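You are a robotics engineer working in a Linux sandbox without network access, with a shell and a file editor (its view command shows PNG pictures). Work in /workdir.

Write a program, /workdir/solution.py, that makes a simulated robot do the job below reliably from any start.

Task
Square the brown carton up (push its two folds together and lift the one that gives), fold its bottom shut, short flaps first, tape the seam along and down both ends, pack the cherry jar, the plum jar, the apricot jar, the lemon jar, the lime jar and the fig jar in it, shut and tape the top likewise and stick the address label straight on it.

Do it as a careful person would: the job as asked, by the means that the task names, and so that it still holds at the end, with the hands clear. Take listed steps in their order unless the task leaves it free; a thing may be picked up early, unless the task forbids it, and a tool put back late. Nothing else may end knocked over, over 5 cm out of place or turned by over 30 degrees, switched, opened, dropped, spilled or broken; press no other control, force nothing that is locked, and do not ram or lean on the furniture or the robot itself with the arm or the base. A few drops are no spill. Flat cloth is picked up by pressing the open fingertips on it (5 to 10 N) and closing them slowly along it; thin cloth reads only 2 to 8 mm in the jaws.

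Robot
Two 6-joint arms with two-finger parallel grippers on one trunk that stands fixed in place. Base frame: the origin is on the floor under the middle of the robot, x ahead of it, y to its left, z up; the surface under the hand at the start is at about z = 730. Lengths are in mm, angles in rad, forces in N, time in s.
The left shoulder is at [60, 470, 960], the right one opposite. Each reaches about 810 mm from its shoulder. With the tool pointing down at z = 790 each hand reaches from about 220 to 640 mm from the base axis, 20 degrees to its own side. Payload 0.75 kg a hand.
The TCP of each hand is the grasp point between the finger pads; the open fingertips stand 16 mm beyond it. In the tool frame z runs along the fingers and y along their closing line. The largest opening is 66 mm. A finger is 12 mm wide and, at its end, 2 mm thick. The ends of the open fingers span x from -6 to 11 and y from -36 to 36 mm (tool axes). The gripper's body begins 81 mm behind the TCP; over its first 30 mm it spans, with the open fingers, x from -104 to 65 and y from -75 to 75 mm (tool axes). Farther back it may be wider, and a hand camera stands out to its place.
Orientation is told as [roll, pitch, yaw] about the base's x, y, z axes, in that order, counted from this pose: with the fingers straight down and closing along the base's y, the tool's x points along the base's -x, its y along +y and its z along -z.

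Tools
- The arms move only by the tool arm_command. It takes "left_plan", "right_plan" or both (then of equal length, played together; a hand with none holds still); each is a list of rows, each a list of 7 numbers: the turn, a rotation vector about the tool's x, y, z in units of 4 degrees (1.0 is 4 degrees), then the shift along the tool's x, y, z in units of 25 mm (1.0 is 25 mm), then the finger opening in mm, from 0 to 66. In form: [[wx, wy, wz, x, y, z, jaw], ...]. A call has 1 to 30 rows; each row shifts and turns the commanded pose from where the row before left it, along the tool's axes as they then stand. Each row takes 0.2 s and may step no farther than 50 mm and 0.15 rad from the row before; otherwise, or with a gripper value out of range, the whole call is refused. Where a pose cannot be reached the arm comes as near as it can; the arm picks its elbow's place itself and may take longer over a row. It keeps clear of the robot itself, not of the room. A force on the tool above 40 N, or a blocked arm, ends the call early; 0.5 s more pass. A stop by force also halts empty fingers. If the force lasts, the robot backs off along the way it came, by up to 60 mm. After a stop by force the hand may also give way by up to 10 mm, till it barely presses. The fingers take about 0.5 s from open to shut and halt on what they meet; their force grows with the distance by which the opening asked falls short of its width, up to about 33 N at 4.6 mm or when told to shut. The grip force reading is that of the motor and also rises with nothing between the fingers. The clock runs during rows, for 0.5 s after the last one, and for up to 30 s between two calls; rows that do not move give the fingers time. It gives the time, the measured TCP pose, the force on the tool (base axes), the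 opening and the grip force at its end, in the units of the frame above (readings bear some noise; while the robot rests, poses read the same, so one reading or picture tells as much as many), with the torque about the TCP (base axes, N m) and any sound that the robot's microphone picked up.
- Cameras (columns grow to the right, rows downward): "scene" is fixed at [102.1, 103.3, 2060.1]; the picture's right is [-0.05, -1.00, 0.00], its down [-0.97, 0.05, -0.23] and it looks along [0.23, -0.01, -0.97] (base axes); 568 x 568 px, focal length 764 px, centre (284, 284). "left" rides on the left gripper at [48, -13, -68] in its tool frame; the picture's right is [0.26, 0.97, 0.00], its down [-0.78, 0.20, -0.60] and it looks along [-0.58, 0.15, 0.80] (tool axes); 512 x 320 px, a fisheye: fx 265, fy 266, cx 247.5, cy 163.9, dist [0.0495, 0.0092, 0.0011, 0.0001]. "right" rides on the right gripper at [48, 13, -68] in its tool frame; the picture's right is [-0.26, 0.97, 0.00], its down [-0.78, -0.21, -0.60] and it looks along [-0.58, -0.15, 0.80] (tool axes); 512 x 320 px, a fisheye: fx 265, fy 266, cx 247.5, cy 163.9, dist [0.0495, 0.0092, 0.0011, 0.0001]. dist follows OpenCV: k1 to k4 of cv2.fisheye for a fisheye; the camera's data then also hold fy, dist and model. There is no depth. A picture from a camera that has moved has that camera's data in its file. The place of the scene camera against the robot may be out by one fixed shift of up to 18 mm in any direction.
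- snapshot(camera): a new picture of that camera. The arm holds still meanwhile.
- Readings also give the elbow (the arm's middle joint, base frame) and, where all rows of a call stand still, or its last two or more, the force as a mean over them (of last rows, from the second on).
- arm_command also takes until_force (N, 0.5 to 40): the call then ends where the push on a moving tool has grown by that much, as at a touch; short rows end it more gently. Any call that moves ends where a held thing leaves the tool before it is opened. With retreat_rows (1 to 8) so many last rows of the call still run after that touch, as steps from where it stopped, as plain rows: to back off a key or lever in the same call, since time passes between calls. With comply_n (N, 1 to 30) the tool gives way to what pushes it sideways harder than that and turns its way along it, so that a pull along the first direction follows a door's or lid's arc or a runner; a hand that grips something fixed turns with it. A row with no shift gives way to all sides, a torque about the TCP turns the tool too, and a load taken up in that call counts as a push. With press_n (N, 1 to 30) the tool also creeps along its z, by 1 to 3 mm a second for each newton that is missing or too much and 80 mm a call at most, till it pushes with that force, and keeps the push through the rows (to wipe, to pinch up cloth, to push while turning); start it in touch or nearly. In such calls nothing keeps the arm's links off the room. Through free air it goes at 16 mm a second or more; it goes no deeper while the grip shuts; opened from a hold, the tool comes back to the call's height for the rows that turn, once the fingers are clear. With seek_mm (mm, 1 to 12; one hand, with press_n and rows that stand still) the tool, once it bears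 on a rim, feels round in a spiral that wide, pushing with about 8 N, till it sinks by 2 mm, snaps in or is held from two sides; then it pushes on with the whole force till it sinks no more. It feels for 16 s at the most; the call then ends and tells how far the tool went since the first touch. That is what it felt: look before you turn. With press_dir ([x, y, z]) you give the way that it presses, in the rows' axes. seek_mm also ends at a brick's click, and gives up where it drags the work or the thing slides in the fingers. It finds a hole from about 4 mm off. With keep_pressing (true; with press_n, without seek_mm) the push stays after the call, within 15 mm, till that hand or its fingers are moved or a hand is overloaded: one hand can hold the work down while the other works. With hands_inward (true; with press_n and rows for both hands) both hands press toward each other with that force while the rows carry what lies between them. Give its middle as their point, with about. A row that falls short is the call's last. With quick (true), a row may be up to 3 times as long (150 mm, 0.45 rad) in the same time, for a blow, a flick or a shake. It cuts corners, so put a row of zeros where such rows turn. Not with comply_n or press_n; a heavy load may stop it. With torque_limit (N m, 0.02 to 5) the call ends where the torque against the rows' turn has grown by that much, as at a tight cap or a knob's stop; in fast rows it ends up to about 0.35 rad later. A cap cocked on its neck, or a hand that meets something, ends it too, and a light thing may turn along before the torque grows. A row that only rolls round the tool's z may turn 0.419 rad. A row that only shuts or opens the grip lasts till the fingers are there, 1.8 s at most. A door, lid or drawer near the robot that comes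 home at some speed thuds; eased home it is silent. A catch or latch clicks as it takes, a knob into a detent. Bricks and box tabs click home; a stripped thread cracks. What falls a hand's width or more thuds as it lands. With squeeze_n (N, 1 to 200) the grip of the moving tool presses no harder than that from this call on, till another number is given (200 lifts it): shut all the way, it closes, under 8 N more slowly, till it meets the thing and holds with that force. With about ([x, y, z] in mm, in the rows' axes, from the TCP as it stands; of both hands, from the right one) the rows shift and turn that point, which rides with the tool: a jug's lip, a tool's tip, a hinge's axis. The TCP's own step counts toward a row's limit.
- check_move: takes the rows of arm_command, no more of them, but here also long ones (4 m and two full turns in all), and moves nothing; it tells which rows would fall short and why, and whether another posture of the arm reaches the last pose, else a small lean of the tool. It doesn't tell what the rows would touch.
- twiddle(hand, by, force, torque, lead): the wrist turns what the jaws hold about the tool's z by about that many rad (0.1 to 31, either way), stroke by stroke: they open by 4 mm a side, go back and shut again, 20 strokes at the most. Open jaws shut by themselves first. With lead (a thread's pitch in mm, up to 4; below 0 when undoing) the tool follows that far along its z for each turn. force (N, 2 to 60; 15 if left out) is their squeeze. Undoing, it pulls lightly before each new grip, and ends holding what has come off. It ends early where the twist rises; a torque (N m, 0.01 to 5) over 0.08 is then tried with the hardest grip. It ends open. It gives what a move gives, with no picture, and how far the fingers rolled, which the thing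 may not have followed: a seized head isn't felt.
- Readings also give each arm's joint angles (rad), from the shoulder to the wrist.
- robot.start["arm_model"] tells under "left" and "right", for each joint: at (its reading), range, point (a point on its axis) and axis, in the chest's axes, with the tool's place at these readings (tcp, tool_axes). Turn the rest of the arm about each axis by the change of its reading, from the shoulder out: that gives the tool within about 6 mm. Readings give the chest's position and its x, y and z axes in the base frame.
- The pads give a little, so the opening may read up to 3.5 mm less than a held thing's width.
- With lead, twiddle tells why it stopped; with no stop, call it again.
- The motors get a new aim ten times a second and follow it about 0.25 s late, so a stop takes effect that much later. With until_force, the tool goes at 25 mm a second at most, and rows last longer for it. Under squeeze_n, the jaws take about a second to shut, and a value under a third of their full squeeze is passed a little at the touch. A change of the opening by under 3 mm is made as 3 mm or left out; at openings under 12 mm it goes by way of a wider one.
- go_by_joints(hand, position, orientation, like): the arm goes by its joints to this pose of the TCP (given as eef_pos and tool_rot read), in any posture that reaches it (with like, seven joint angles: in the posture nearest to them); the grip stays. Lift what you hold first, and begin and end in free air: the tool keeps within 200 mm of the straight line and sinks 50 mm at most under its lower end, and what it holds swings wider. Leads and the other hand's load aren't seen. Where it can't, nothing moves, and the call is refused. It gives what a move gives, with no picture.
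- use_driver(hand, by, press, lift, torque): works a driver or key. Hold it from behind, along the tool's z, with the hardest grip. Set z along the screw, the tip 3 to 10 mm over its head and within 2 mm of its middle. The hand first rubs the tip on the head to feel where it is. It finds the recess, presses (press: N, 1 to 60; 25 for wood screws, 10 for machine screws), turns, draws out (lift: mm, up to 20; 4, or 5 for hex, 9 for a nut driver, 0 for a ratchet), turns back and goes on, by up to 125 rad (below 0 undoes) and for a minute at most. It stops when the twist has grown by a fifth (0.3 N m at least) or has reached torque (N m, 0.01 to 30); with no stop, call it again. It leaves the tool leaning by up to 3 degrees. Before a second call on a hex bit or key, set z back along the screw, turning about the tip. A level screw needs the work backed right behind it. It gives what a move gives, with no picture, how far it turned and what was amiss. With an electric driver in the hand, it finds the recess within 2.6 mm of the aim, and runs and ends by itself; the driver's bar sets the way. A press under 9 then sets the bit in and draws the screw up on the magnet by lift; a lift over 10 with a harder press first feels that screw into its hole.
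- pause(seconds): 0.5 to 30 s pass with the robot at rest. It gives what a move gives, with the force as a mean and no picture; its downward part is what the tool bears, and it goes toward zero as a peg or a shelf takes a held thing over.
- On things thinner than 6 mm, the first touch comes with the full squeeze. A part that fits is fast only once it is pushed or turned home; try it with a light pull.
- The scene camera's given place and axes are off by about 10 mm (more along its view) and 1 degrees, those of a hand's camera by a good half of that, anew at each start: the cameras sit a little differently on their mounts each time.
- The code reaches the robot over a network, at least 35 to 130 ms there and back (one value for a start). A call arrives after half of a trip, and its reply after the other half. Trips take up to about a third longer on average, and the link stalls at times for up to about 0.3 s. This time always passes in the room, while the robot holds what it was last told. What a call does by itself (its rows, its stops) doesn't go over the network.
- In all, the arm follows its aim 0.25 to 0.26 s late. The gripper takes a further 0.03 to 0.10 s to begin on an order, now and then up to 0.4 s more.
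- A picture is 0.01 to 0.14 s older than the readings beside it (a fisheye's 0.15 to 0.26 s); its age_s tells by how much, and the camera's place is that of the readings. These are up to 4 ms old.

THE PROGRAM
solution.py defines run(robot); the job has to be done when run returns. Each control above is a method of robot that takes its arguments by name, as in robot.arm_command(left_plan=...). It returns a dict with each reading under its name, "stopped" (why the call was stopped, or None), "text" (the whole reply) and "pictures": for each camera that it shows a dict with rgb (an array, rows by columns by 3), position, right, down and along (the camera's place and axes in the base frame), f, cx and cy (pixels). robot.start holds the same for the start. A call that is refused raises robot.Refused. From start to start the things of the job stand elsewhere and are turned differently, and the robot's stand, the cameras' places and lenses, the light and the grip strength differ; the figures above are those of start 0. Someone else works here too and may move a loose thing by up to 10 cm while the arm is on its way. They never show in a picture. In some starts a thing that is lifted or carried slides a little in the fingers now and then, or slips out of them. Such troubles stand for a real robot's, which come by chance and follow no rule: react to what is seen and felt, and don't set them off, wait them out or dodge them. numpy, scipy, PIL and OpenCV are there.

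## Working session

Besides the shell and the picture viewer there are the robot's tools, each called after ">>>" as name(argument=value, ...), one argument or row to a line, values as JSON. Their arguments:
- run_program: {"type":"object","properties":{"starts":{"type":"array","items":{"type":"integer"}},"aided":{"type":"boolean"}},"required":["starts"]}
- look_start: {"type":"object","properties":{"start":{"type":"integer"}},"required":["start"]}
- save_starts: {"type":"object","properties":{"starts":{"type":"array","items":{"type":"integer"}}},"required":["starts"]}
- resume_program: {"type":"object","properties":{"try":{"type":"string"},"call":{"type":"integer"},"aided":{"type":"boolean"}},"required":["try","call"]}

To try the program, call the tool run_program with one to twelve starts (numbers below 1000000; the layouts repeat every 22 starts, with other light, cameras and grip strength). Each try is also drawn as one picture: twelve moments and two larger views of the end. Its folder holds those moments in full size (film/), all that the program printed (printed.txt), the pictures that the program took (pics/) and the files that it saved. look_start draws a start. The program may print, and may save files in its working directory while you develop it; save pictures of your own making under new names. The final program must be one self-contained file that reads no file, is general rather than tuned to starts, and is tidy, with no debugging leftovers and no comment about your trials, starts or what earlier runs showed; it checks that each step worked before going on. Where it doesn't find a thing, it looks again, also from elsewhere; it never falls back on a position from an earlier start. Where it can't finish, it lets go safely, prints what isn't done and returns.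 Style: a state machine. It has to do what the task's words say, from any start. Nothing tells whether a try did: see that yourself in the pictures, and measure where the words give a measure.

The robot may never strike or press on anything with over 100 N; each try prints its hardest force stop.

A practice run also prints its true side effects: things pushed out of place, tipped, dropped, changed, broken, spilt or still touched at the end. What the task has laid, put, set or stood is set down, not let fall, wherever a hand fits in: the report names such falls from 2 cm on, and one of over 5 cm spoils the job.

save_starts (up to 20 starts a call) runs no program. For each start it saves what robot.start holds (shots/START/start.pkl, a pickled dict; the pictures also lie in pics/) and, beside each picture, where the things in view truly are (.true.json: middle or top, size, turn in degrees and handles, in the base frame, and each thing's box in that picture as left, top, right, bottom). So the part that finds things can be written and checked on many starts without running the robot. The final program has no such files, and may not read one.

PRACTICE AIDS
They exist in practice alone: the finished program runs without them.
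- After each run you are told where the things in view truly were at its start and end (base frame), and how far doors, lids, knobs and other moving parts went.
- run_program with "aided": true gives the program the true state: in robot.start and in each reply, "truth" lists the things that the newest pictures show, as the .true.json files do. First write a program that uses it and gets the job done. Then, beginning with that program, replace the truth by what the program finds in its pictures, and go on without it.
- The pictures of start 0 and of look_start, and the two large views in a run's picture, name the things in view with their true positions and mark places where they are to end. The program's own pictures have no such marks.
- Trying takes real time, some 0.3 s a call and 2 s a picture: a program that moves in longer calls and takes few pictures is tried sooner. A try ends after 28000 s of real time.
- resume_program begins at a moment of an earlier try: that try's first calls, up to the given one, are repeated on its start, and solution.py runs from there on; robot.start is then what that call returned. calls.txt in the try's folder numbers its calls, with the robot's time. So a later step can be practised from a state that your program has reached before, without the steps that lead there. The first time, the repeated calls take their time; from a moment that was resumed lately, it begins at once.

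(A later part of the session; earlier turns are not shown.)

```bash
cd /workdir; cat src/a_core.py
```

```text
"""Set up a flat carton, tape its bottom, pack six jars, tape its top and label it.

Lengths are in mm and in the base frame; poses are 4 x 4 matrices.
"""
import math
import re
from collections import Counter
from contextlib import suppress
from functools import cached_property
from itertools import product

import cv2
import numpy as np
from scipy.optimize import least_squares
from scipy.sparse.csgraph import dijkstra

# ---------------------------------------------------------------- geometry

TABLE = 730.0
X, Y, Z = np.eye(3)
DOWN = np.diag([-1.0, 1.0, -1.0])
SIDE = {'left': 1.0, 'right': -1.0}
NO_PUSH = np.zeros(3)


def vec(*values):
    return np.array(values, float)


def unit(v):
    return np.asarray(v, float) / np.linalg.norm(v)


def cross(a, b):
    return vec(a[1] * b[2] - a[2] * b[1], a[2] * b[0] - a[0] * b[2], a[0] * b[1] - a[1] * b[0])


def sin(deg):
    return math.sin(math.radians(deg))


def cos(deg):
    return math.cos(math.radians(deg))


def wrap(deg, period=360.0):
    return (deg + period / 2) % period - period / 2


def heading(v):
    return math.degrees(math.atan2(v[1], v[0]))


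def level(deg):
    return vec(cos(deg), sin(deg), 0)


def spin(w):
    """The rotation matrix of a rotation vector."""
    return cv2.Rodrigues(np.array(w, float))[0]


def turn(axis, deg):
    return spin(unit(axis) * math.radians(deg))


def rotvec(R):
    w = vec(R[2, 1] - R[1, 2], R[0, 2] - R[2, 0], R[1, 0] - R[0, 1]) / 2
    s, c = np.linalg.norm(w), (np.trace(R) - 1) / 2
    if s < 1e-6:
        return w if c > 0 else cv2.Rodrigues(np.array(R))[0].ravel()
    return w * math.atan2(s, c) / s


def pose(p, R=np.eye(3)):
    T = np.eye(4)
    T[:3, :3], T[:3, 3] = R, p
    return T


def inv(T):
    return pose(-T[:3, :3].T @ T[:3, 3], T[:3, :3].T)


def apply(T, p):
    return np.asarray(p, float) @ T[:3, :3].T + T[:3, 3]


def shifted(T, d):
    return pose(T[:3, 3] + d, T[:3, :3])


def backed(T, mm):
    """The tool pose drawn back along its fingers."""
    return shifted(T, -mm * T[:3, 2])


def about(p, axis, deg):
    R = turn(axis, deg)
    return pose(np.asarray(p) - R @ p, R)


def aim(z, y):
    """Tool axes with the fingers along z, closing as nearly as may be along y."""
    z = unit(z)
    y = unit(np.asarray(y, float) - z * np.dot(y, z))
    return np.column_stack([cross(y, z), y, z])


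def leaning(d, deg):
    """The direction that leans from straight down toward the level direction d."""
    return unit(d) * sin(deg) - Z * cos(deg)


def tip(p, R):
    """The tool pose that has its fingertips at p."""
    return pose(np.asarray(p, float) - 16 * R[:, 2], R)


def blend(A, B, t):
    return pose(A[:3, 3] + t * (B[:3, 3] - A[:3, 3]), A[:3, :3] @ spin(t * rotvec(A[:3, :3].T @ B[:3, :3])))


def apart(A, B):
    """Distance and angle (degrees) between two poses."""
    return np.linalg.norm(A[:3, 3] - B[:3, 3]), math.degrees(np.linalg.norm(rotvec(A[:3, :3].T @ B[:3, :3])))


def steps(A, B, mm, deg):
    distance, angle = apart(A, B)
    return max(1, math.ceil(max(distance / mm, angle / deg) - 1e-6))


def between(A, B, n):
    return [blend(A, B, (i + 1) / n) for i in range(n)]


class Trouble(Exception):
    """A step did not work out."""


class OutOfReach(Trouble):
    """An arm cannot do what was planned; nothing has moved."""


class Stopped(Trouble):
    """A move was cut short."""


# ---------------------------------------------------------------- kinematics

RANGE = np.array([[-3.054, 3.054], [-1.815, 1.221], [0.35, 3.106], [-3.054, 3.054], [-1.832, 2.199], [-3.054, 3.054]])
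UPPER_ARM, FOREARM, HAND, ELBOW_BEND = 305.94, 300.0, 200.0, 0.1974
PLAY = np.radians([0.22, 1.05, 0.52, 0.17, 0.26, 0.24])  # friction lets a joint trail its aim by this much
SAG = np.radians([0, 0.3, 0.1, 0, 0, 0])
STIFFNESS = vec(200, 185, 400, 65, 250, 30)  # N m / rad


def shoulder(side):
    return vec(60, 470 * SIDE[side], 960)


def roll_z(a):
    c, s = math.cos(a), math.sin(a)
    return np.array([[c, -s, 0], [s, c, 0], [0, 0, 1]])


def pitch_y(a):
    c, s = math.cos(a), math.sin(a)
    return np.array([[c, 0, s], [0, 1, 0], [-s, 0, c]])


def chain(side, q):
    """The tool pose, and a point and the direction of each joint's axis."""
    s, base = -SIDE[side], shoulder(side)
    waist = roll_z(s * q[0])
    elbow = base + waist @ pitch_y(q[1] + ELBOW_BEND)[:, 2] * UPPER_ARM
    fore = waist @ pitch_y(q[1] + q[2]) @ roll_z(s * q[3])
    wrist = elbow + fore[:, 2] * FOREARM
    R = fore @ pitch_y(q[4]) @ roll_z(s * q[5])
    axes = [s * Z, waist[:, 1], waist[:, 1], s * fore[:, 2], fore[:, 1], s * R[:, 2]]
    return pose(wrist + R[:, 2] * HAND, R), np.array([base, base, elbow, wrist, wrist, wrist]), np.array(axes)


def forward(side, q):
    return chain(side, q)[0]


def jacobian(side, q):
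    """How the TCP shifts (m) and turns with each joint."""
    T, points, axes = chain(side, q)
    return np.vstack([np.cross(axes, T[:3, 3] - points).T / 1000, axes.T])


def postures(side, T):
    """The two sets of joint angles that give the pose; none if it is too far."""
    s = -SIDE[side]
    w = T[:3, 3] - HAND * T[:3, 2] - shoulder(side)
    d = np.linalg.norm(w)
    if not 20 < d < UPPER_ARM + FOREARM - 0.01:
        return []
    waist = math.atan2(w[1], w[0])
    lift = math.atan2(math.hypot(w[0], w[1]), w[2]) - math.acos((UPPER_ARM ** 2 + d ** 2 - FOREARM ** 2) / (2 * UPPER_ARM * d))
    bend = math.pi - math.acos((UPPER_ARM ** 2 + FOREARM ** 2 - d ** 2) / (2 * UPPER_ARM * FOREARM))
    M = (roll_z(waist) @ pitch_y(lift + bend)).T @ T[:3, :3]
    return [vec(s * waist, lift - ELBOW_BEND, bend + ELBOW_BEND, s * math.atan2(k * M[1, 2], k * M[0, 2]),
                k * math.acos(min(1, max(-1, M[2, 2]))), s * math.atan2(k * M[2, 1], -k * M[2, 0])) for k in (1, -1)]


def nearest_posture(side, T, q):
    options = postures(side, T)
    for option in options:
        option[[3, 5]] += 2 * math.pi * np.round((q - option)[[3, 5]] / (2 * math.pi))
    return min(options, key=lambda option: np.abs(option - q).sum(), default=None)


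def wrist_bend(a, b):
    """On the step between two postures: the least bend of the wrist, and how much the hand swings about it."""
    first, last = (q[4] * vec(math.cos(q[3]), math.sin(q[3])) for q in (a, b))
    swing = last - first
    return np.linalg.norm(first + swing * np.clip(-first @ swing / (swing @ swing + 1e-12), 0, 1)), np.linalg.norm(swing)


def hasty(a, b):
    """Whether the step between two postures is too long for one row; a nearly straight wrist needs very short ones."""
    bend, swing = wrist_bend(a, b)
    return np.abs(a - b).max() > 0.3 or bend < 0.13 and swing > 0.015


def margin(side, q):
    """Room (rad) to the joints' ends and, in like measure, before the left elbow swings out to the room's wall."""
    if q is None:
        return -1.0
    outward = -math.sin(q[0]) * math.sin(q[1] + ELBOW_BEND) * UPPER_ARM if side == 'left' and q[0] > 0 else 0
    return min(np.min(q - RANGE[:, 0]), np.min(RANGE[:, 1] - q), (60 - outward) / 100)


# ---------------------------------------------------------------- pictures

def _mount(position, right, down):
    z = unit(cross(right, down))
    return pose(position, aim(z, down))


MOUNT = {'left': _mount([47.6, -12.6, -67.3], [0.26, 0.97, 0], [-0.78, 0.2, -0.6]),
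         'right': _mount([47.6, 12.6, -68.9], [-0.26, 0.97, 0], [-0.78, -0.21, -0.6])}


def viewpoint(side, target, direction, distance, right):
    """The tool pose from which the hand's camera looks at the target."""
    z = unit(direction)
    return pose(np.asarray(target) - distance * z, aim(z, cross(z, right))) @ inv(MOUNT[side])


class Picture:
    def __init__(self, camera, data):
        self.camera, self.rgb = camera, np.ascontiguousarray(data['rgb'], np.uint8)
        self.fisheye = data.get('model') == 'fisheye'
        self.T = self.told = pose(data['position'], aim(data['along'], data['down']))
        self.focal, self.centre = vec(data['f'], data.get('fy', data['f'])), vec(data['cx'], data['cy'])
        self.dist = np.asarray(data.get('dist', [0] * 4), float)

    def project(self, points, T=None):
        T = self.T if T is None else T
        p = (np.asarray(points, float) - T[:3, 3]) @ T[:3, :3]
        if not self.fisheye:
            return self.centre + self.focal * p[..., :2] / np.maximum(p[..., 2:], 1.0)
        r = np.maximum(np.hypot(p[..., 0], p[..., 1]), 1e-9)
        angle = np.arctan2(r, p[..., 2])
        return self.centre + self.focal * p[..., :2] * (angle * np.polyval([*self.dist[::-1], 1], angle ** 2) / r)[..., None]

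    def shows(self, pixels, border=2):
        return np.all((pixels >= border) & (pixels <= np.array(self.rgb.shape[1::-1]) - 1 - border), axis=-1)


def sample(image, pixels, border=cv2.BORDER_REPLICATE):
    """An image's values at a two-dimensional array of pixel places."""
    return cv2.remap(image, *np.moveaxis(np.float32(pixels), -1, 0).copy(), cv2.INTER_LINEAR, borderMode=border)


# ---------------------------------------------------------------- the arms

class Arm:
    """What is known of one arm. Its angles are the true ones: the readings plus an offset."""

    def __init__(self, side, reading):
        self.side, self.offset, self.mount = side, np.zeros(6), np.eye(4)
        self.jaw = reading[side + '_finger_gap']
        self.read(reading)
        self.restart()

    def read(self, reading):
        roll, pitch, yaw = reading[self.side + '_tool_rot']
        self.told = pose(reading[self.side + '_eef_pos'], roll_z(yaw) @ pitch_y(pitch) @ spin(X * roll) @ DOWN)
        self.angles = np.delete(reading[self.side + '_joint angles'], 2)
        self.gap, self.force = reading[self.side + '_finger_gap'], vec(*reading[self.side + '_force'])

    def restart(self):
        """Take the present pose as the commanded one."""
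        self.sent, self.goal = self.told, self.q
        self.way, self.trim, self.push, self.bearing = np.zeros(6), np.zeros(6), np.zeros(3), np.zeros(3)

    @property
    def q(self):
        return self.angles + self.offset

    @property
    def at(self):
        return self.corrected(self.told, self.angles)

    @property
    def aimed(self):
        return forward(self.side, self.goal)

    def corrected(self, told, angles):
        return told @ inv(forward(self.side, angles)) @ forward(self.side, angles + self.offset)

    def follow_wrist(self):
        """A wrist that came near straight may have gone on bent the other way."""
        if np.abs(self.goal - self.q).max() > 1.5:
            self.goal, self.trim = nearest_posture(self.side, self.aimed, self.q), np.zeros(6)

    def note_way(self, change):
        self.way = np.clip(self.way + change / np.maximum(0.004, PLAY / 4), -1, 1)

    def command_for(self, q, push):
        """The pose to send so that the joints come to q and the tool's bearing point pushes with that force."""
        self.note_way(q - self.goal)
        self.goal = q
        lever = forward(self.side, q)[:3, :3] @ self.bearing / 1000
        strain = jacobian(self.side, q).T @ np.append(push, cross(lever, push)) / STIFFNESS
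        return forward(self.side, q - self.offset + self.trim + PLAY * self.way - SAG + strain)


class Rig:
    """Moves the two arms to true poses, and takes pictures with true camera places."""

    def __init__(self, robot):
        self.robot, self.reading = robot, robot.start
        self.arms = {side: Arm(side, robot.start) for side in SIDE}
        self.scene_shift = np.eye(4)
        self.heard, self.still = Counter(), True
        self.unsure = set()  # the arms whose commanded pose is known only roughly, since a stop

    def __getitem__(self, side):
        return self.arms[side]

    def call(self, name, **arguments):
        try:
            self.reading = getattr(self.robot, name)(**arguments)
        except self.robot.Refused as refusal:
            raise Trouble(f'{name} was refused: {refusal}') from refusal
        self.still = name == 'pause' or self.still and name == 'snapshot'
        if 'left_eef_pos' in self.reading:
            for arm in self.arms.values():
                arm.read(self.reading)
        self.heard.update({sound for sound in ('rip', 'snap') for line in self.reading['text'].split('\n')
                           if line.startswith('heard') and sound in line})
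        return self.reading

    def picture(self, camera):
        if not self.still and camera != 'scene':
            self.call('pause', seconds=0.5)
        picture = Picture(camera, self.call('snapshot', camera=camera)['pictures'][camera])
        picture.angles = None if camera == 'scene' else self[camera].angles
        self.place(picture)
        return picture

    def place(self, picture):
        if picture.camera == 'scene':
            picture.T = picture.told @ self.scene_shift
        else:
            arm = self[picture.camera]
            picture.T = forward(arm.side, picture.angles + arm.offset) @ MOUNT[arm.side] @ arm.mount

    def move(self, mm=40.0, deg=7.0, jaw=None, push=None, hold=0, **paths):
        """Take one hand or both in straight lines through poses, at mm and deg a row at the most."""
        paths = {side: [path] if isinstance(path, np.ndarray) else list(path) for side, path in paths.items()}
        legs = max(map(len, paths.values()))
        poses = {side: [self[side].aimed] for side in paths}
        for leg in range(legs):
            ends = {side: path[min(leg, len(path) - 1)] for side, path in paths.items()}
            n = max(steps(poses[side][-1], ends[side], mm, deg) for side in paths)
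            for side in paths:
                poses[side] += between(poses[side][-1], ends[side], n)
        tracks, row = {side: [self[side].goal] for side in paths}, 1
        while row < len(poses[side]):
            ahead = {side: nearest_posture(side, poses[side][row], tracks[side][-1]) for side in paths}
            for side, q in ahead.items():
                if q is None or margin(side, q - self[side].offset) < 0.02:
                    raise OutOfReach(f'the {side} hand cannot reach {np.round(poses[side][row][:3, 3])}')
            if any(hasty(tracks[side][-1], q) and steps(*poses[side][row - 1:row + 1], 1, 0.3) > 1 for side, q in ahead.items()):
                for P in poses.values():
                    P.insert(row, blend(P[row - 1], P[row], 0.5))
                continue
            tracks, row = {side: tracks[side] + [q] for side, q in ahead.items()}, row + 1
        self.play({side: track[1:] for side, track in tracks.items()}, jaw, push, hold)

    def play(self, tracks, jaw=None, push=None, hold=0):
        """Go through equally long lists of postures; the push changes evenly on the way."""
        poses = {}
        for side, track in tracks.items():
            arm = self[side]
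            pushes = np.linspace(arm.push, self.pick(push, side, arm.push), len(track) + 1)[1:]
            poses[side] = [arm.command_for(q, force) for q, force in zip(track, pushes)]
            poses[side] += poses[side][-1:] * hold
            arm.push, arm.jaw = pushes[-1], self.pick(jaw, side, arm.jaw)
        ahead = [dict(zip(poses, stop)) for stop in zip(*poses.values())]
        while ahead:
            ahead = self.send(ahead)
        for side in tracks:
            self[side].follow_wrist()

    def send(self, stops):
        """Make one call's worth of the way through the stops, each a pose for every hand that moves. Gives the stops that are left."""
        rows = [{side: self[side].sent for side in stops[0]}]
        for stop in stops:
            n = max(steps(rows[-1][side], T, 49, 8.5) for side, T in stop.items())
            rows += [{side: blend(rows[-1][side], T, (i + 1) / n) for side, T in stop.items()} for i in range(n)]
        plans = {side + '_plan': [self.row(side, A[side], B[side]) for A, B in zip(rows, rows[1:31])] for side in stops[0]}
        unsure, self.unsure = self.unsure, set(SIDE)
        reply = self.call('arm_command', **plans)
        if not reply['stopped'] and 'short by' not in reply['text']:
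            self.unsure = unsure
            for side, T in rows[:31][-1].items():
                self[side].sent = T
            return rows[31:]
        slid = re.search(r'row (\d+) \((left|right) hand\): the held thing left', reply['stopped'] or '')
        if slid and self[slid[2]].jaw > 0:  # a flap has slid between fingers that were not meant to hold it
            for side in (*stops[0], slid[2]):
                self[side].sent = self[side].told
            return rows[int(slid[1]):]
        for side in stops[0]:
            self[side].restart()
        raise Stopped(f"a move was cut short: {reply['stopped'] or 'out of reach'}")

    def row(self, side, A, B):
        D = inv(A) @ B
        return np.round([*np.degrees(rotvec(D[:3, :3])) / 4, *D[:3, 3] / 25, self[side].jaw], 6).tolist()

    @staticmethod
    def pick(value, side, default):
        value = value.get(side) if isinstance(value, dict) else value
        return default if value is None else value

    def grip(self, side, jaw, hold=0):
        self.play({side: [self[side].goal]}, jaw, None, hold)

    def settle(self, *sides, within=1.5):
        """In free air, trim the commands till the hands are where they are meant to be."""
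        for _ in range(3):
            off = [side for side in sides if apart(self[side].at, self[side].aimed)[0] > within]
            if not off:
                return
            for side in off:
                arm = self[side]
                wanted, now = arm.aimed, arm.at
                miss = np.append((wanted - now)[:3, 3] / 1000, rotvec(wanted[:3, :3] @ now[:3, :3].T))
                error = np.clip(np.linalg.lstsq(jacobian(side, arm.goal), miss, rcond=0.03)[0], -0.05, 0.05)
                error[np.abs(error) < 0.0015] = 0
                arm.trim = arm.trim + error
                arm.way = np.where(error == 0, arm.way, np.sign(error))
            self.play({side: [self[side].goal] for side in off})

    def touch_down(self, *sides, reach=7):
        """Creep on downward, in steps, till each hand sinks no more. Gives how far below its present aim each one rests."""
        start, met = {side: self[side].aimed[2, 3] for side in sides}, {}
        for _ in range(reach):
            before = {side: self[side].at[2, 3] for side in sides if side not in met}
            self.move(**{side: shifted(self[side].aimed, -3 * Z) for side in before}, hold=1)
            for side, height in before.items():
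                now = self[side].at[2, 3]
                if height - now < 1.2 and now - self[side].aimed[2, 3] > 2:
                    met[side] = start[side] - now
            if len(met) == len(sides):
                return [met[side] for side in sides]
        raise Trouble('nothing was felt under the hand')

    def go_by_joints(self, side, q):
        arm = self[side]
        T = forward(side, q - arm.offset)
        R = T[:3, :3] @ DOWN
        self.call('go_by_joints', hand=side, position=T[:3, 3].tolist(), like=np.insert(q - arm.offset, 2, 0).tolist(),
                  orientation=[math.atan2(R[2, 1], R[2, 2]), -math.asin(np.clip(R[2, 0], -1, 1)), math.atan2(R[1, 0], R[0, 0])])
        arm.restart()
        self.unsure.discard(side)
```

```bash
cd /workdir; cat src/c_travel.py; cat dev/harness.py; cat dev/mk.py
```

```text
# ---------------------------------------------------------------- travel through free air

PARK = vec(0.55, -0.35, 1.93, 0, 1.56, 0)
# Balls that cover a hand: x, y, z in tool axes, and the radius.
HAND_BALLS = np.array([[2, -34, 8, 9], [2, 34, 8, 9], [-6, -42, -35, 20], [-6, 42, -35, 20], [-8, -58, -92, 22], [-8, 58, -92, 22],
                       [-8, 0, -105, 36], [47, 0, -84, 22], [-80, 0, -100, 30], [0, 0, -155, 45], [0, 0, -205, 45]], float)


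class Block:
    """A box-shaped obstacle: its pose and its half sizes, and a radius by which it is larger all round."""

    def __init__(self, T, half, radius=0.0):
        self.into, self.half, self.radius = inv(T), np.asarray(half, float), radius

    def distance(self, points):
        out = np.abs(apply(self.into, points)) - self.half
        return np.linalg.norm(np.maximum(out, 0), axis=-1) + np.minimum(out.max(-1), 0) - self.radius


def is_clear(path, blocks, balls=HAND_BALLS):
    """Whether the hand keeps off the blocks in all of these poses."""
    points = np.array([apply(T, balls[:, :3]) for T in path])
    return all(np.min(block.distance(points) - balls[:, 3]) > 4 for block in blocks)


TABLE_TOP = Block(pose([500, 0, 640]), [900, 900, 140])  # with the low things on it
STAND = Block(pose([0, 0, 740]), [172, 900, 98])
LEAFLET = Block(pose([790, 350, 800], turn(Y, 35)), [70, 330, 250])
WALL = Block(pose([500, 705, 1000]), [900, 100, 900])


def arm_balls(side, q, load=()):
    T, joints, _ = chain(side, q)
    balls = np.vstack([HAND_BALLS, *load])
    forearm = np.linspace(joints[2], joints[3], 4, endpoint=False)
    return np.vstack([apply(T, balls[:, :3]), forearm]), np.append(balls[:, 3], [42] * 4)


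def other(side):
    return 'right' if side == 'left' else 'left'


class Traveller(Rig):
    """A rig that finds its own way between the places where it works."""

    def __init__(self, robot):
        super().__init__(robot)
        self.blocks, self.loads = {}, {side: () for side in SIDE}

    def clearance(self, side, q, beside=None):
        points, radii = arm_balls(side, q, self.loads[side])
        room = min(np.min(block.distance(points) - radii) for block in [TABLE_TOP, STAND, LEAFLET, WALL, *self.blocks.values()])
        theirs, sizes = arm_balls(other(side), self[other(side)].goal if beside is None else beside, self.loads[other(side)])
        return min(room, np.min(np.linalg.norm(points[:, None] - theirs, axis=-1) - radii[:, None] - sizes))

    def ease(self, side, q, path):
        """The least margin from the joints' ends, a straight wrist and the furniture on the way from posture q through the poses."""
        worst = 0.35
        for A, B in zip(path[:1] + path, path):
            for T in between(A, B, steps(A, B, 40, 8)):
                last, q = q, nearest_posture(side, T, q)
                if q is None:
                    return -1.0
                points, radii = arm_balls(side, q - self[side].offset, self.loads[side])
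                room = min(np.min(block.distance(points) - radii) for block in (STAND, LEAFLET))
                worst = min(worst, margin(side, q - self[side].offset), 2 * wrist_bend(last, q)[0] - 0.1, 0.1 + room / 100)
        return worst

    def best(self, side, path):
        return max((self.ease(side, q, path) for q in postures(side, path[0])), default=-1)

    def can(self, side, paths, least=0.25):
        return any(self.ease(side, q, path) > least for path in paths for q in postures(side, path[0])[:1])

    def prefer(self, side, paths, least=0.16):
        """The first of the paths that the arm follows with ease; all of them if there is no such one."""
        return next(([path] for path in paths if self.can(side, [path], least)), paths)

    def entry(self, side, paths):
        """Of equally good paths, the one that the arm follows best, and the posture in which to begin it."""
        options = []
        for path in paths:
            for q in postures(side, path[0]):
                room = self.ease(side, q, path)
                if room > 0.04:
                    flipped = q[4] < 0.15
                    options.append((room * 8 - np.abs(q - PARK)[3:].sum() / 3 - 2 * flipped, q, path))
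        if not options:
            raise OutOfReach(f'the {side} hand has no way to work at {np.round(paths[0][0][:3, 3])}')
        return max(options, key=lambda option: option[0])[1:]

    def vias(self, side, q):
        """Postures by which to leave posture q or to come to it: with the tool higher up, the shoulder lifted or the waist turned in."""
        T, vias = forward(side, q), [q - (0, 0.15, 0, 0, 0, 0), q - (0, 0.35, 0, 0, 0, 0), q - (min(q[0] - 0.7, 0), 0.35, 0, 0, 0, 0)]
        for height in (940, 1020, 1120):
            options = [nearest_posture(side, shifted(T, max(height - T[2, 3], 30) * Z + toward), q)
                       for toward in (0 * Z, 70 * unit((shoulder(side) - T[:3, 3]) * (1, 1, 0)))]
            vias += [option for option in options if margin(side, option) > 0.08 and option[4] * q[4] > 0][:1]
        return vias

    def route(self, side, q):
        """The stops on the shortest way to a posture, where coming near to things counts as a long detour."""
        stops = np.array([self[side].goal, q, PARK, *self.vias(side, self[side].goal), *self.vias(side, q)])
        costs, checked = np.max(np.abs(stops[:, None] - stops) * (2, 2, 2, 1, 1, 1), axis=-1) + 0.1, set()
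        while True:
            onward, way = dijkstra(costs, indices=1, return_predecessors=True)[1], [0]
            while way[-1] != 1:
                way.append(onward[way[-1]])
            fresh = {(min(leg), max(leg)) for leg in zip(way, way[1:])} - checked
            if not fresh:
                return list(stops[way[1:]])
            for a, b in fresh:
                postures_on_leg = np.linspace(stops[a], stops[b], int(5 * costs[a, b]) + 5)
                costs[[a, b], [b, a]] *= 1 + np.mean([max(20 - self.clearance(side, p), 0) ** 2 for p in postures_on_leg]) / 10
            checked |= fresh

    def track(self, side, stops):
        """The postures, row by row, on the way through the stops."""
        track, pace = [self[side].goal], 0.65 if len(self.loads[side]) else 1.0
        for q in stops:
            n = max(steps(forward(side, track[-1]), forward(side, q), 42 * pace, 7.5 * pace), math.ceil(np.abs(q - track[-1]).max() / 0.2))
            track += list(np.linspace(track[-1], q, n + 1)[1:])
        return track[1:]

    def follow(self, side, stops, jaw):
        """Go through the stops. Rows cannot take the wrist through straight, so there it goes by its joints."""
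        start, ahead = self[side].goal, []
        for stop in stops:
            if start[4] * stop[4] < 0:
                straight, bend = start + (stop - start) * start[4] / (start[4] - stop[4]), np.eye(6)[4] * np.sign(stop[4])
                self.play({side: self.track(side, ahead + [straight - 0.3 * bend])}, jaw, NO_PUSH)
                self.go_by_joints(side, straight + 0.3 * bend)
                ahead = []
            start, ahead = stop, ahead + [stop]
        self.play({side: self.track(side, ahead)}, jaw, NO_PUSH)

    def travel(self, jaw=None, **goals):
        """Bring one hand or both to postures, keeping clear of the room and of each other."""
        if len(goals) == 2 and all(q[4] * self[side].goal[4] > 0 for side, q in goals.items()):
            tracks = {side: self.track(side, self.route(side, q)) for side, q in goals.items()}
            n = max(map(len, tracks.values()))
            tracks = {side: track + track[-1:] * (n - len(track)) for side, track in tracks.items()}
            apiece = min(self.clearance(side, q, PARK) for side in tracks for q in tracks[side])
            if min(self.clearance('left', a, b) for a, b in zip(tracks['left'], tracks['right'])) > min(15, apiece - 1):
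                return self.play(tracks, jaw, NO_PUSH)
        for side in sorted(goals, key=lambda side: -self.clearance(side, goals[side])):
            self.follow(side, self.route(side, goals[side]), jaw)

    def begin(self, jaw=None, **choices):
        """Travel to the first pose of the best of each hand's paths. Gives the paths that were chosen."""
        chosen = {side: self.entry(side, paths) for side, paths in choices.items()}
        self.travel(jaw, **{side: q for side, (q, _) in chosen.items()})
        self.settle(*chosen)
        return [path for _, path in chosen.values()]

    def park(self, *sides):
        goals = {side: PARK for side in sides or SIDE if np.abs(self[side].goal - PARK).max() > 0.05}
        if goals:
            self.travel(**goals)
        for side in sorted(self.unsure.intersection(goals)):
            self.go_by_joints(side, PARK)

    def peek(self, target, distance=360):
        """Pictures of a place from those of the empty hands that can have it in view above their open fingers."""
        goals = dict.fromkeys(SIDE, PARK)
        for side in SIDE:
            toward = unit((target - shoulder(side)) * (1, 1, 0))
            views = [pose(target - far * leaning(toward, tilt), aim(leaning(toward, tilt - 21), cross(Z, toward)))
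                     for far in (distance, 0.8 * distance) for tilt in (32, 44, 20, 56, 8, 68, -5)]
            goals[side] = next((q for T in views for q in postures(side, T)[:1]
                                if self.ease(side, q, [T]) > 0.15 and self.clearance(side, q, goals[other(side)]) > 25), PARK)
        self.travel(66, **goals)
        return [self.picture(side) for side in SIDE if goals[side] is not PARK]

    def back_off(self, side, away):
        """Draw a hand away from whatever it touches, and then up, as far as it goes with ease."""
        arm = self[side]
        home = unit((shoulder(side) - arm.aimed[:3, 3]) * (1, 1, 0))
        firsts = [shifted(arm.aimed, share * away + inward * home) for share, inward in ((1, 0), (0.6, 0), (0.6, 15), (0.3, 25))]
        paths = [[first, shifted(first, rise * Z + inward * home)] for first in firsts for rise in (100, 50, 10) for inward in (0, 35)]
        with suppress(OutOfReach, Stopped):
            self.move(**{side: max(paths, key=lambda path: min(self.ease(side, arm.goal, path), 0.06))}, mm=15)


def either_roll(path):
    """A path, and the same with the fingers changing places."""
    return [list(path), [T @ pose(0 * Z, turn(Z, 180)) for T in path]]


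# ---- dev only
import pickle, sys, types, base64, traceback, time as _time
SLOW = 200
np.set_printoptions(precision=2, suppress=True, linewidth=170)
DRY = False
import builtins
def _log(*a):
    if DRY: return builtins.print(*a)
    with open('log.txt', 'a') as f: builtins.print(*a, file=f)
_M = types.ModuleType('sol'); sys.modules['sol'] = _M; _mod = Rig.__module__
for _n, _c in list(globals().items()):
    if isinstance(_c, type) and _c.__module__ == _mod and _n[0] != '_' and _n not in dir(__import__('builtins')): _c.__module__ = 'sol'; setattr(_M, _n, _c)
_call = Rig.call
def _logged(self, name, **a):
    self.n = getattr(self, 'n', 0) + 1
    w0 = _time.time(); t0 = getattr(self, 'time', 0); r = _call(self, name, **a); self.wall = _time.time() - w0
    if not DRY and name != 'snapshot' and self.wall > 6 + 6 * (r.get('time', t0) - t0):
        _log(f"  SLOW #{self.n} {self.wall:.0f} s for {r.get('time', t0) - t0:.1f}"); self.slow = getattr(self, 'slow', 0) + self.wall
        if self.slow > SLOW: raise _Stop
    if 'truth' in r: self.truth = {t['name'].replace('brown carton ', ''): t for t in r['truth']}; self.recent = {**(getattr(self, 'recent', {}) if name == 'snapshot' else {}), **self.truth}
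    if 'time' in r: self.time = r['time']
    if 'left_force' in r: self.F = {s: r[s + '_force'] for s in SIDE}
    odd = [l[:150] for l in r['text'].split('\n') if l and not l.startswith(('left_', 'right_', 'chest', 'time', 'left joints allow', 'right joints allow', 'hardest press', 'stops so far'))]
    if odd and name not in ('snapshot', 'go_by_joints'): _log('  note:', odd)
    if name == 'arm_command' and not DRY:
        for s in SIDE:
            if s + '_plan' in a:
                m = self[s]; q = nearest_posture(s, m.sent, m.angles)
                if q is not None: _log(f"     #{self.n} {s[0]} n{len(a[s + '_plan'])} lag{_ints((m.sent - m.told)[:3, 3])} {apart(m.sent, m.told)[1]:.0f}d dq{np.round(np.degrees(q - m.angles), 1).tolist()} F{_ints(r[s + '_force'])} g{m.gap:.1f}".replace(', ', ','))
    return r
Rig.call = _logged
_pic = Rig.picture
def _picture(self, camera):
    p = _pic(self, camera)
    if not DRY:
        pickle.dump(dict(pic=p.__dict__.copy(), truth=getattr(self, 'truth', None), q={s: self[s].q for s in SIDE}, state=getattr(self, 'state', None), fix=getattr(self, 'fix', None),
                         expect=getattr(self, 'expected', None)), open(f'p_{self.n:03d}_{camera}.pkl', 'wb'))
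    return p
Rig.picture = _picture
def _ints(v): return np.round(v).astype(int).tolist()
def true_tube(g):
    t = g.truth; th = getattr(g, 'th', 90.0 if getattr(g, 'expected', 'S')[0] != 'Lying' else g.expected[1][3])
    for k in ('left wall', 'right wall'):
        if k in t: th = t[k]['now']
    if 'back wall' in t: th = 180 - t['back wall']['now']
    g.th = th; d = vec(-cos(th), sin(th), 0) * 75; u = 105 * X
    P = {'back wall': d, 'left wall': u, 'right wall': -u}
    for e, s in (('bottom', -1), ('top', 1)):
        P[f'front {e} flap'] = -d + Z * 56 * s; P[f'back {e} flap'] = d + Z * 56 * s
        P[f'left {e} flap'] = u + Z * 52 * s; P[f'right {e} flap'] = -u + Z * 52 * s
    A = [p for k, p in P.items() if k in t]; B = [t[k]['pivot'] if 'flap' in k else t[k]['centre'] for k in P if k in t]
    if 'inside' in t: A.append(-d + vec(0, 75, -50)); B.append(t['inside']['top'])
    if len(A) < 3: return None
    A = np.array(A); B = np.array(B, float); U, _, V = np.linalg.svd((B - B.mean(0)).T @ (A - A.mean(0)))
    R = U @ np.diag([1, 1, np.linalg.det(U @ V)]) @ V
    return g.fix @ pose(B.mean(0) - R @ A.mean(0), R), th, P
def true_carton(g, guess):
    r = true_tube(g)
    if r is None: return guess
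    C, th, P = r
    if abs(C[2, 2]) < 0.7:
        p = apply(C, P['front top flap'] * (1, 1, 0)); L = Lying(p[0], p[1], heading(C[:3, 2]), th); L.tilt = C[2, :3]
        return L
    end = 'top' if C[2, 2] > 0 else 'bottom'; ref = guess.yaw if isinstance(guess, Standing) else 40
    yaw = ref + wrap(heading(C[:3, 0]) - ref, 180); flaps = list(guess.flaps) if isinstance(guess, Standing) else [0] * 4
    for k, p in P.items():
        if end in k and k in g.truth: flaps[round((heading(C[:3, :3] @ (p * (1, 1, 0))) - yaw) / 90) % 4] = g.truth[k]['now']
    S = Standing(*C[:2, 3], yaw, wrap(heading(C[:3, :3] @ P['back wall']) - yaw - 90, 180), *flaps, rim=guess.rim if isinstance(guess, Standing) else C[2, 3] + 56); S.tilt = vec(*C[2, :2], C[2, 3] + 56)
    return S
def _show(c): return f"{type(c).__name__[0]}{_ints(c.values)}" + (f" t{np.round(c.tilt, 2).tolist()}" if hasattr(c, 'tilt') else '')
def _err(T, G):
    if T is None or G is None: return ' err ?'
    E = inv(T) @ G; return f" err{np.round(E[:3, 3], 1).tolist()}{np.round(np.degrees(rotvec(E[:3, :3])), 1).tolist()}"
def true_label(g):
    t = g.truth.get('address label')
    return None if not t else g.fix @ pose(t['centre'], turn(Z, t['yaw'] + 90))
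def _note(self, tag, T=None):
    if DRY: return
    g = self.rig; t = f"  [{getattr(g, 'time', 0):.0f}] {tag}"; aided = hasattr(g, 'fix')
    if tag == 'seen': return
    if tag.startswith('agreement'): self.said = tag[10:]; return
    if tag == 'gun': return _log((t + (f" {_ints(T[:3, 3])} {heading(T[:3, 0]):.0f}" if T is not None else ' none') + (_err(true_gun(g, np.eye(3)), T) if aided else '')).replace(', ', ','))
    if tag == 'grip':
        A = forward('left', g['left'].q)
        if T is not None: t += f" {_ints(T[:3, 3])} droop {-math.degrees(rotvec(T[:3, :3] @ turn(X, 180))[1]):.0f}" + (_err(true_gun(g, (A @ T)[:3, :3]), A @ T) if aided else '')
        return _log(t.replace(', ', ','))
    if tag.startswith('label'):
        if aided and T is None and true_label(g) is not None: L = inv(true_carton(g, self.carton).T) @ true_label(g); t += f" true {_ints(L[:3, 3])} {heading(L[:3, 0]):.0f} {g.truth['address label']}"
        return _log((t + (_err(true_label(g), T) if aided and T is not None else '')).replace(', ', ','))
    for s in SIDE:
        m = g[s]; A = m.at
        if np.abs(m.goal - PARK).max() > 0.06: t += f" {s[0].upper()} e{_ints(A[:3,3]-m.aimed[:3,3])} {apart(A,m.aimed)[1]:.0f}d F{_ints(g.F[s])} g{m.gap:.0f}"
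    if aided and self.carton is not None: t += ' ' + _show(true_carton(g, self.carton))
    if aided and self.gun_grip is not None and 'red tape gun' in g.truth:
        B = inv(true_carton(g, self.carton).T) @ true_gun(g, g['left'].at[:3, :3] @ self.gun_grip[:3, :3]); t += f" roller{_ints(B[:3, 3])} h{math.degrees(math.atan2(-B[2, 0], -B[0, 0])):.0f} ax{_ints(57 * B[[0, 2], 2])}"
    _log(t.replace(', ', ','))
Job.note = _note
_expect = Job.expect
def _expect2(self, c): _expect(self, c); self.rig.expected = (type(c).__name__, c.values, getattr(c, 'rim', None))
Job.expect = _expect2
_look = Job.look
def _shadow_look(self, expected, *hinges):
    g = self.rig; self.said = '?'; trouble = pictures = None; n0 = getattr(g, 'n', 0)
    if DRY:
        self.expect(expected); g.peek(middle_of(expected)); g.park(); return []
    if hasattr(g, 'truth') and not hasattr(g, 'fix'):
        d = np.array([self.jars[k] - g.first[k + ' jar']['centre'] for k in self.jars if k + ' jar' in g.first]); g.fix = pose([*np.median(d, 0)[:2], 0]); _log('  fix', g.fix[:2, 3], 'spread', d[:, :2].std(0))
    try: pictures = _look(self, expected, *hinges)
    except Trouble as e:
        if self.said == '?': raise
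        trouble = e
    t = f"  [{g.time:.0f}] look {n0}-{g.n} {self.said} {_show(self.carton)}"
    if hasattr(g, 'fix'):
        keep = g.truth; g.truth = g.recent; true = true_carton(g, self.carton); g.truth = keep
        if true is not self.carton:
            same = type(true) is type(self.carton); e = self.carton.values - true.values if same else None
            t += f" err{np.round(e, 1).tolist()}" if same else ' TRUE ' + _show(true)
            if SHADOW and (trouble or not same or np.abs(e[:3]).max() > 6 or np.abs(e[3:]).max() > 10): self.expect(true); t += ' SUBST'; trouble = None; pictures = pictures or []
    _log(t.replace(', ', ','))
    if trouble: raise trouble
    return pictures
Job.look = _shadow_look
def _dump(job, state):
    g = job.rig; keep = g.robot, g.reading; g.robot = g.reading = None
    sc = job.scene; job.scene = None; pickle.dump((job, state), open(f'ck_{g.n:03d}_{state}.pkl', 'wb')); g.robot, g.reading = keep; job.scene = sc
class _Stop(Exception): pass
_step = Job.step
def _step2(self, state):
    global RESUMED
    g = self.rig
    if RESUMED:
        state, RESUMED = RESUMED, None; self.visits.clear(); self.tries = 0
        if state in ('make_room', 'pack', 'draw_near'): self.glance()
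    if STOP and state == STOP.split(':')[0] and (':' not in STOP or self.seams == int(STOP[-1])) or state == 'recover' and sum(n for (s, _), n in self.visits.items() if s == 'recover') > TROUBLES: raise _Stop
    if not DRY and hasattr(g, 'n'): _dump(self, state)
    g.state = state; _log(f"{state} @{getattr(g, 'n', 0)}")
    try: return _step(self, state)
    except (Trouble, ValueError) as e:
        _log('TROUBLE', state, str(e)[:150], [f.lineno for f in traceback.extract_tb(sys.exc_info()[2])][2:]); self.note('at')
        if not DRY: g.picture('scene')
        raise
Job.step = _step2
RESUMED = None
def run(robot):
    global RESUMED
    if RESUME:
        job, state = pickle.loads(base64.b64decode(RESUME)); job.rig.robot = robot; job.rig.reading = robot.start; RESUMED = FIRST or state
        for a in job.rig.arms.values(): a.read(robot.start)
    else: job = Job(robot)
    if 'truth' in robot.start and not RESUME: job.rig.first = {t['name']: t for t in robot.start['truth']}
    try: job.work()
    except _Stop: print('stopped', job.rig.state)
def true_gun(g, guess):
    t = g.truth.get('red tape gun')
    if not t: return None
    c = np.array(t['centre']); h = np.array(t['handles'][0]); yaw = math.radians(t['yaw'])
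    def res(w):
        R = guess @ spin(w)
        return [*(R @ vec(-93.4, -18.3, 0) - (h - c)), 100 * (math.acos(np.clip(R[2, 2], -1, 1)) - math.radians(t['tilt'])), 100 * (R[1, 0] * math.cos(yaw) - R[0, 0] * math.sin(yaw)), *(w * (300 if len(g.loads['left']) else 0.5, 0.5, 0.5))]
    R = guess @ spin(least_squares(res, np.full(3, 1e-3)).x)
    return g.fix @ pose(c + R @ vec(141.5, -50.5, 0), R)
_travel = Traveller.travel
def _tr(self, jaw=None, **goals):
    _travel(self, jaw, **goals)
    for s in goals:
        if np.abs(self[s].q - self[s].goal).max() > 0.1: _log('  OFF', s, self[s].q, self[s].goal)
Traveller.travel = _tr
"""mk.py [from=RUN:state[:k]] [first=state] [stop=state] [quiet] [see] [extra files] -> solution.py"""
import sys, glob, base64, os, py_compile
os.chdir('/workdir'); o = dict(a.split('=') for a in sys.argv[1:] if '=' in a); extra = [a for a in sys.argv[1:] if a.endswith('.py')]
src = ''.join(open(f).read() for f in sorted(glob.glob('src/[a-y]_*.py')))
resume = None
if 'from' in o:
    run, state, *k = o['from'].split(':'); d = sorted(glob.glob(f'runs/{run}*'))[-1]
    f = sorted(glob.glob(f'{d}/ck_*_{state}.pkl'))[int(k[0]) if k else 0]; resume = base64.b64encode(open(f, 'rb').read()).decode()
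    n = int(os.path.basename(f).split('_')[1]); print('resume', os.path.basename(d), n, open(d + '/calls.txt').read().split('\n')[n - 1])
src += f"\nRESUME = {resume!r}\nFIRST = {o.get('first')!r}\nSTOP = {o.get('stop')!r}\nTROUBLES = {o.get('troubles', 99)}\nSHADOW = {'shadow' in sys.argv}\n"
src += open('dev/harness.py').read() + ''.join(open(f).read() for f in extra)
if 'final' in sys.argv: src = ''.join(l for f in sorted(glob.glob('src/[a-y]_*.py')) for l in open(f) if 'self.note(' not in l)
open('solution.py', 'w').write(src); py_compile.compile('solution.py', doraise=True)
```

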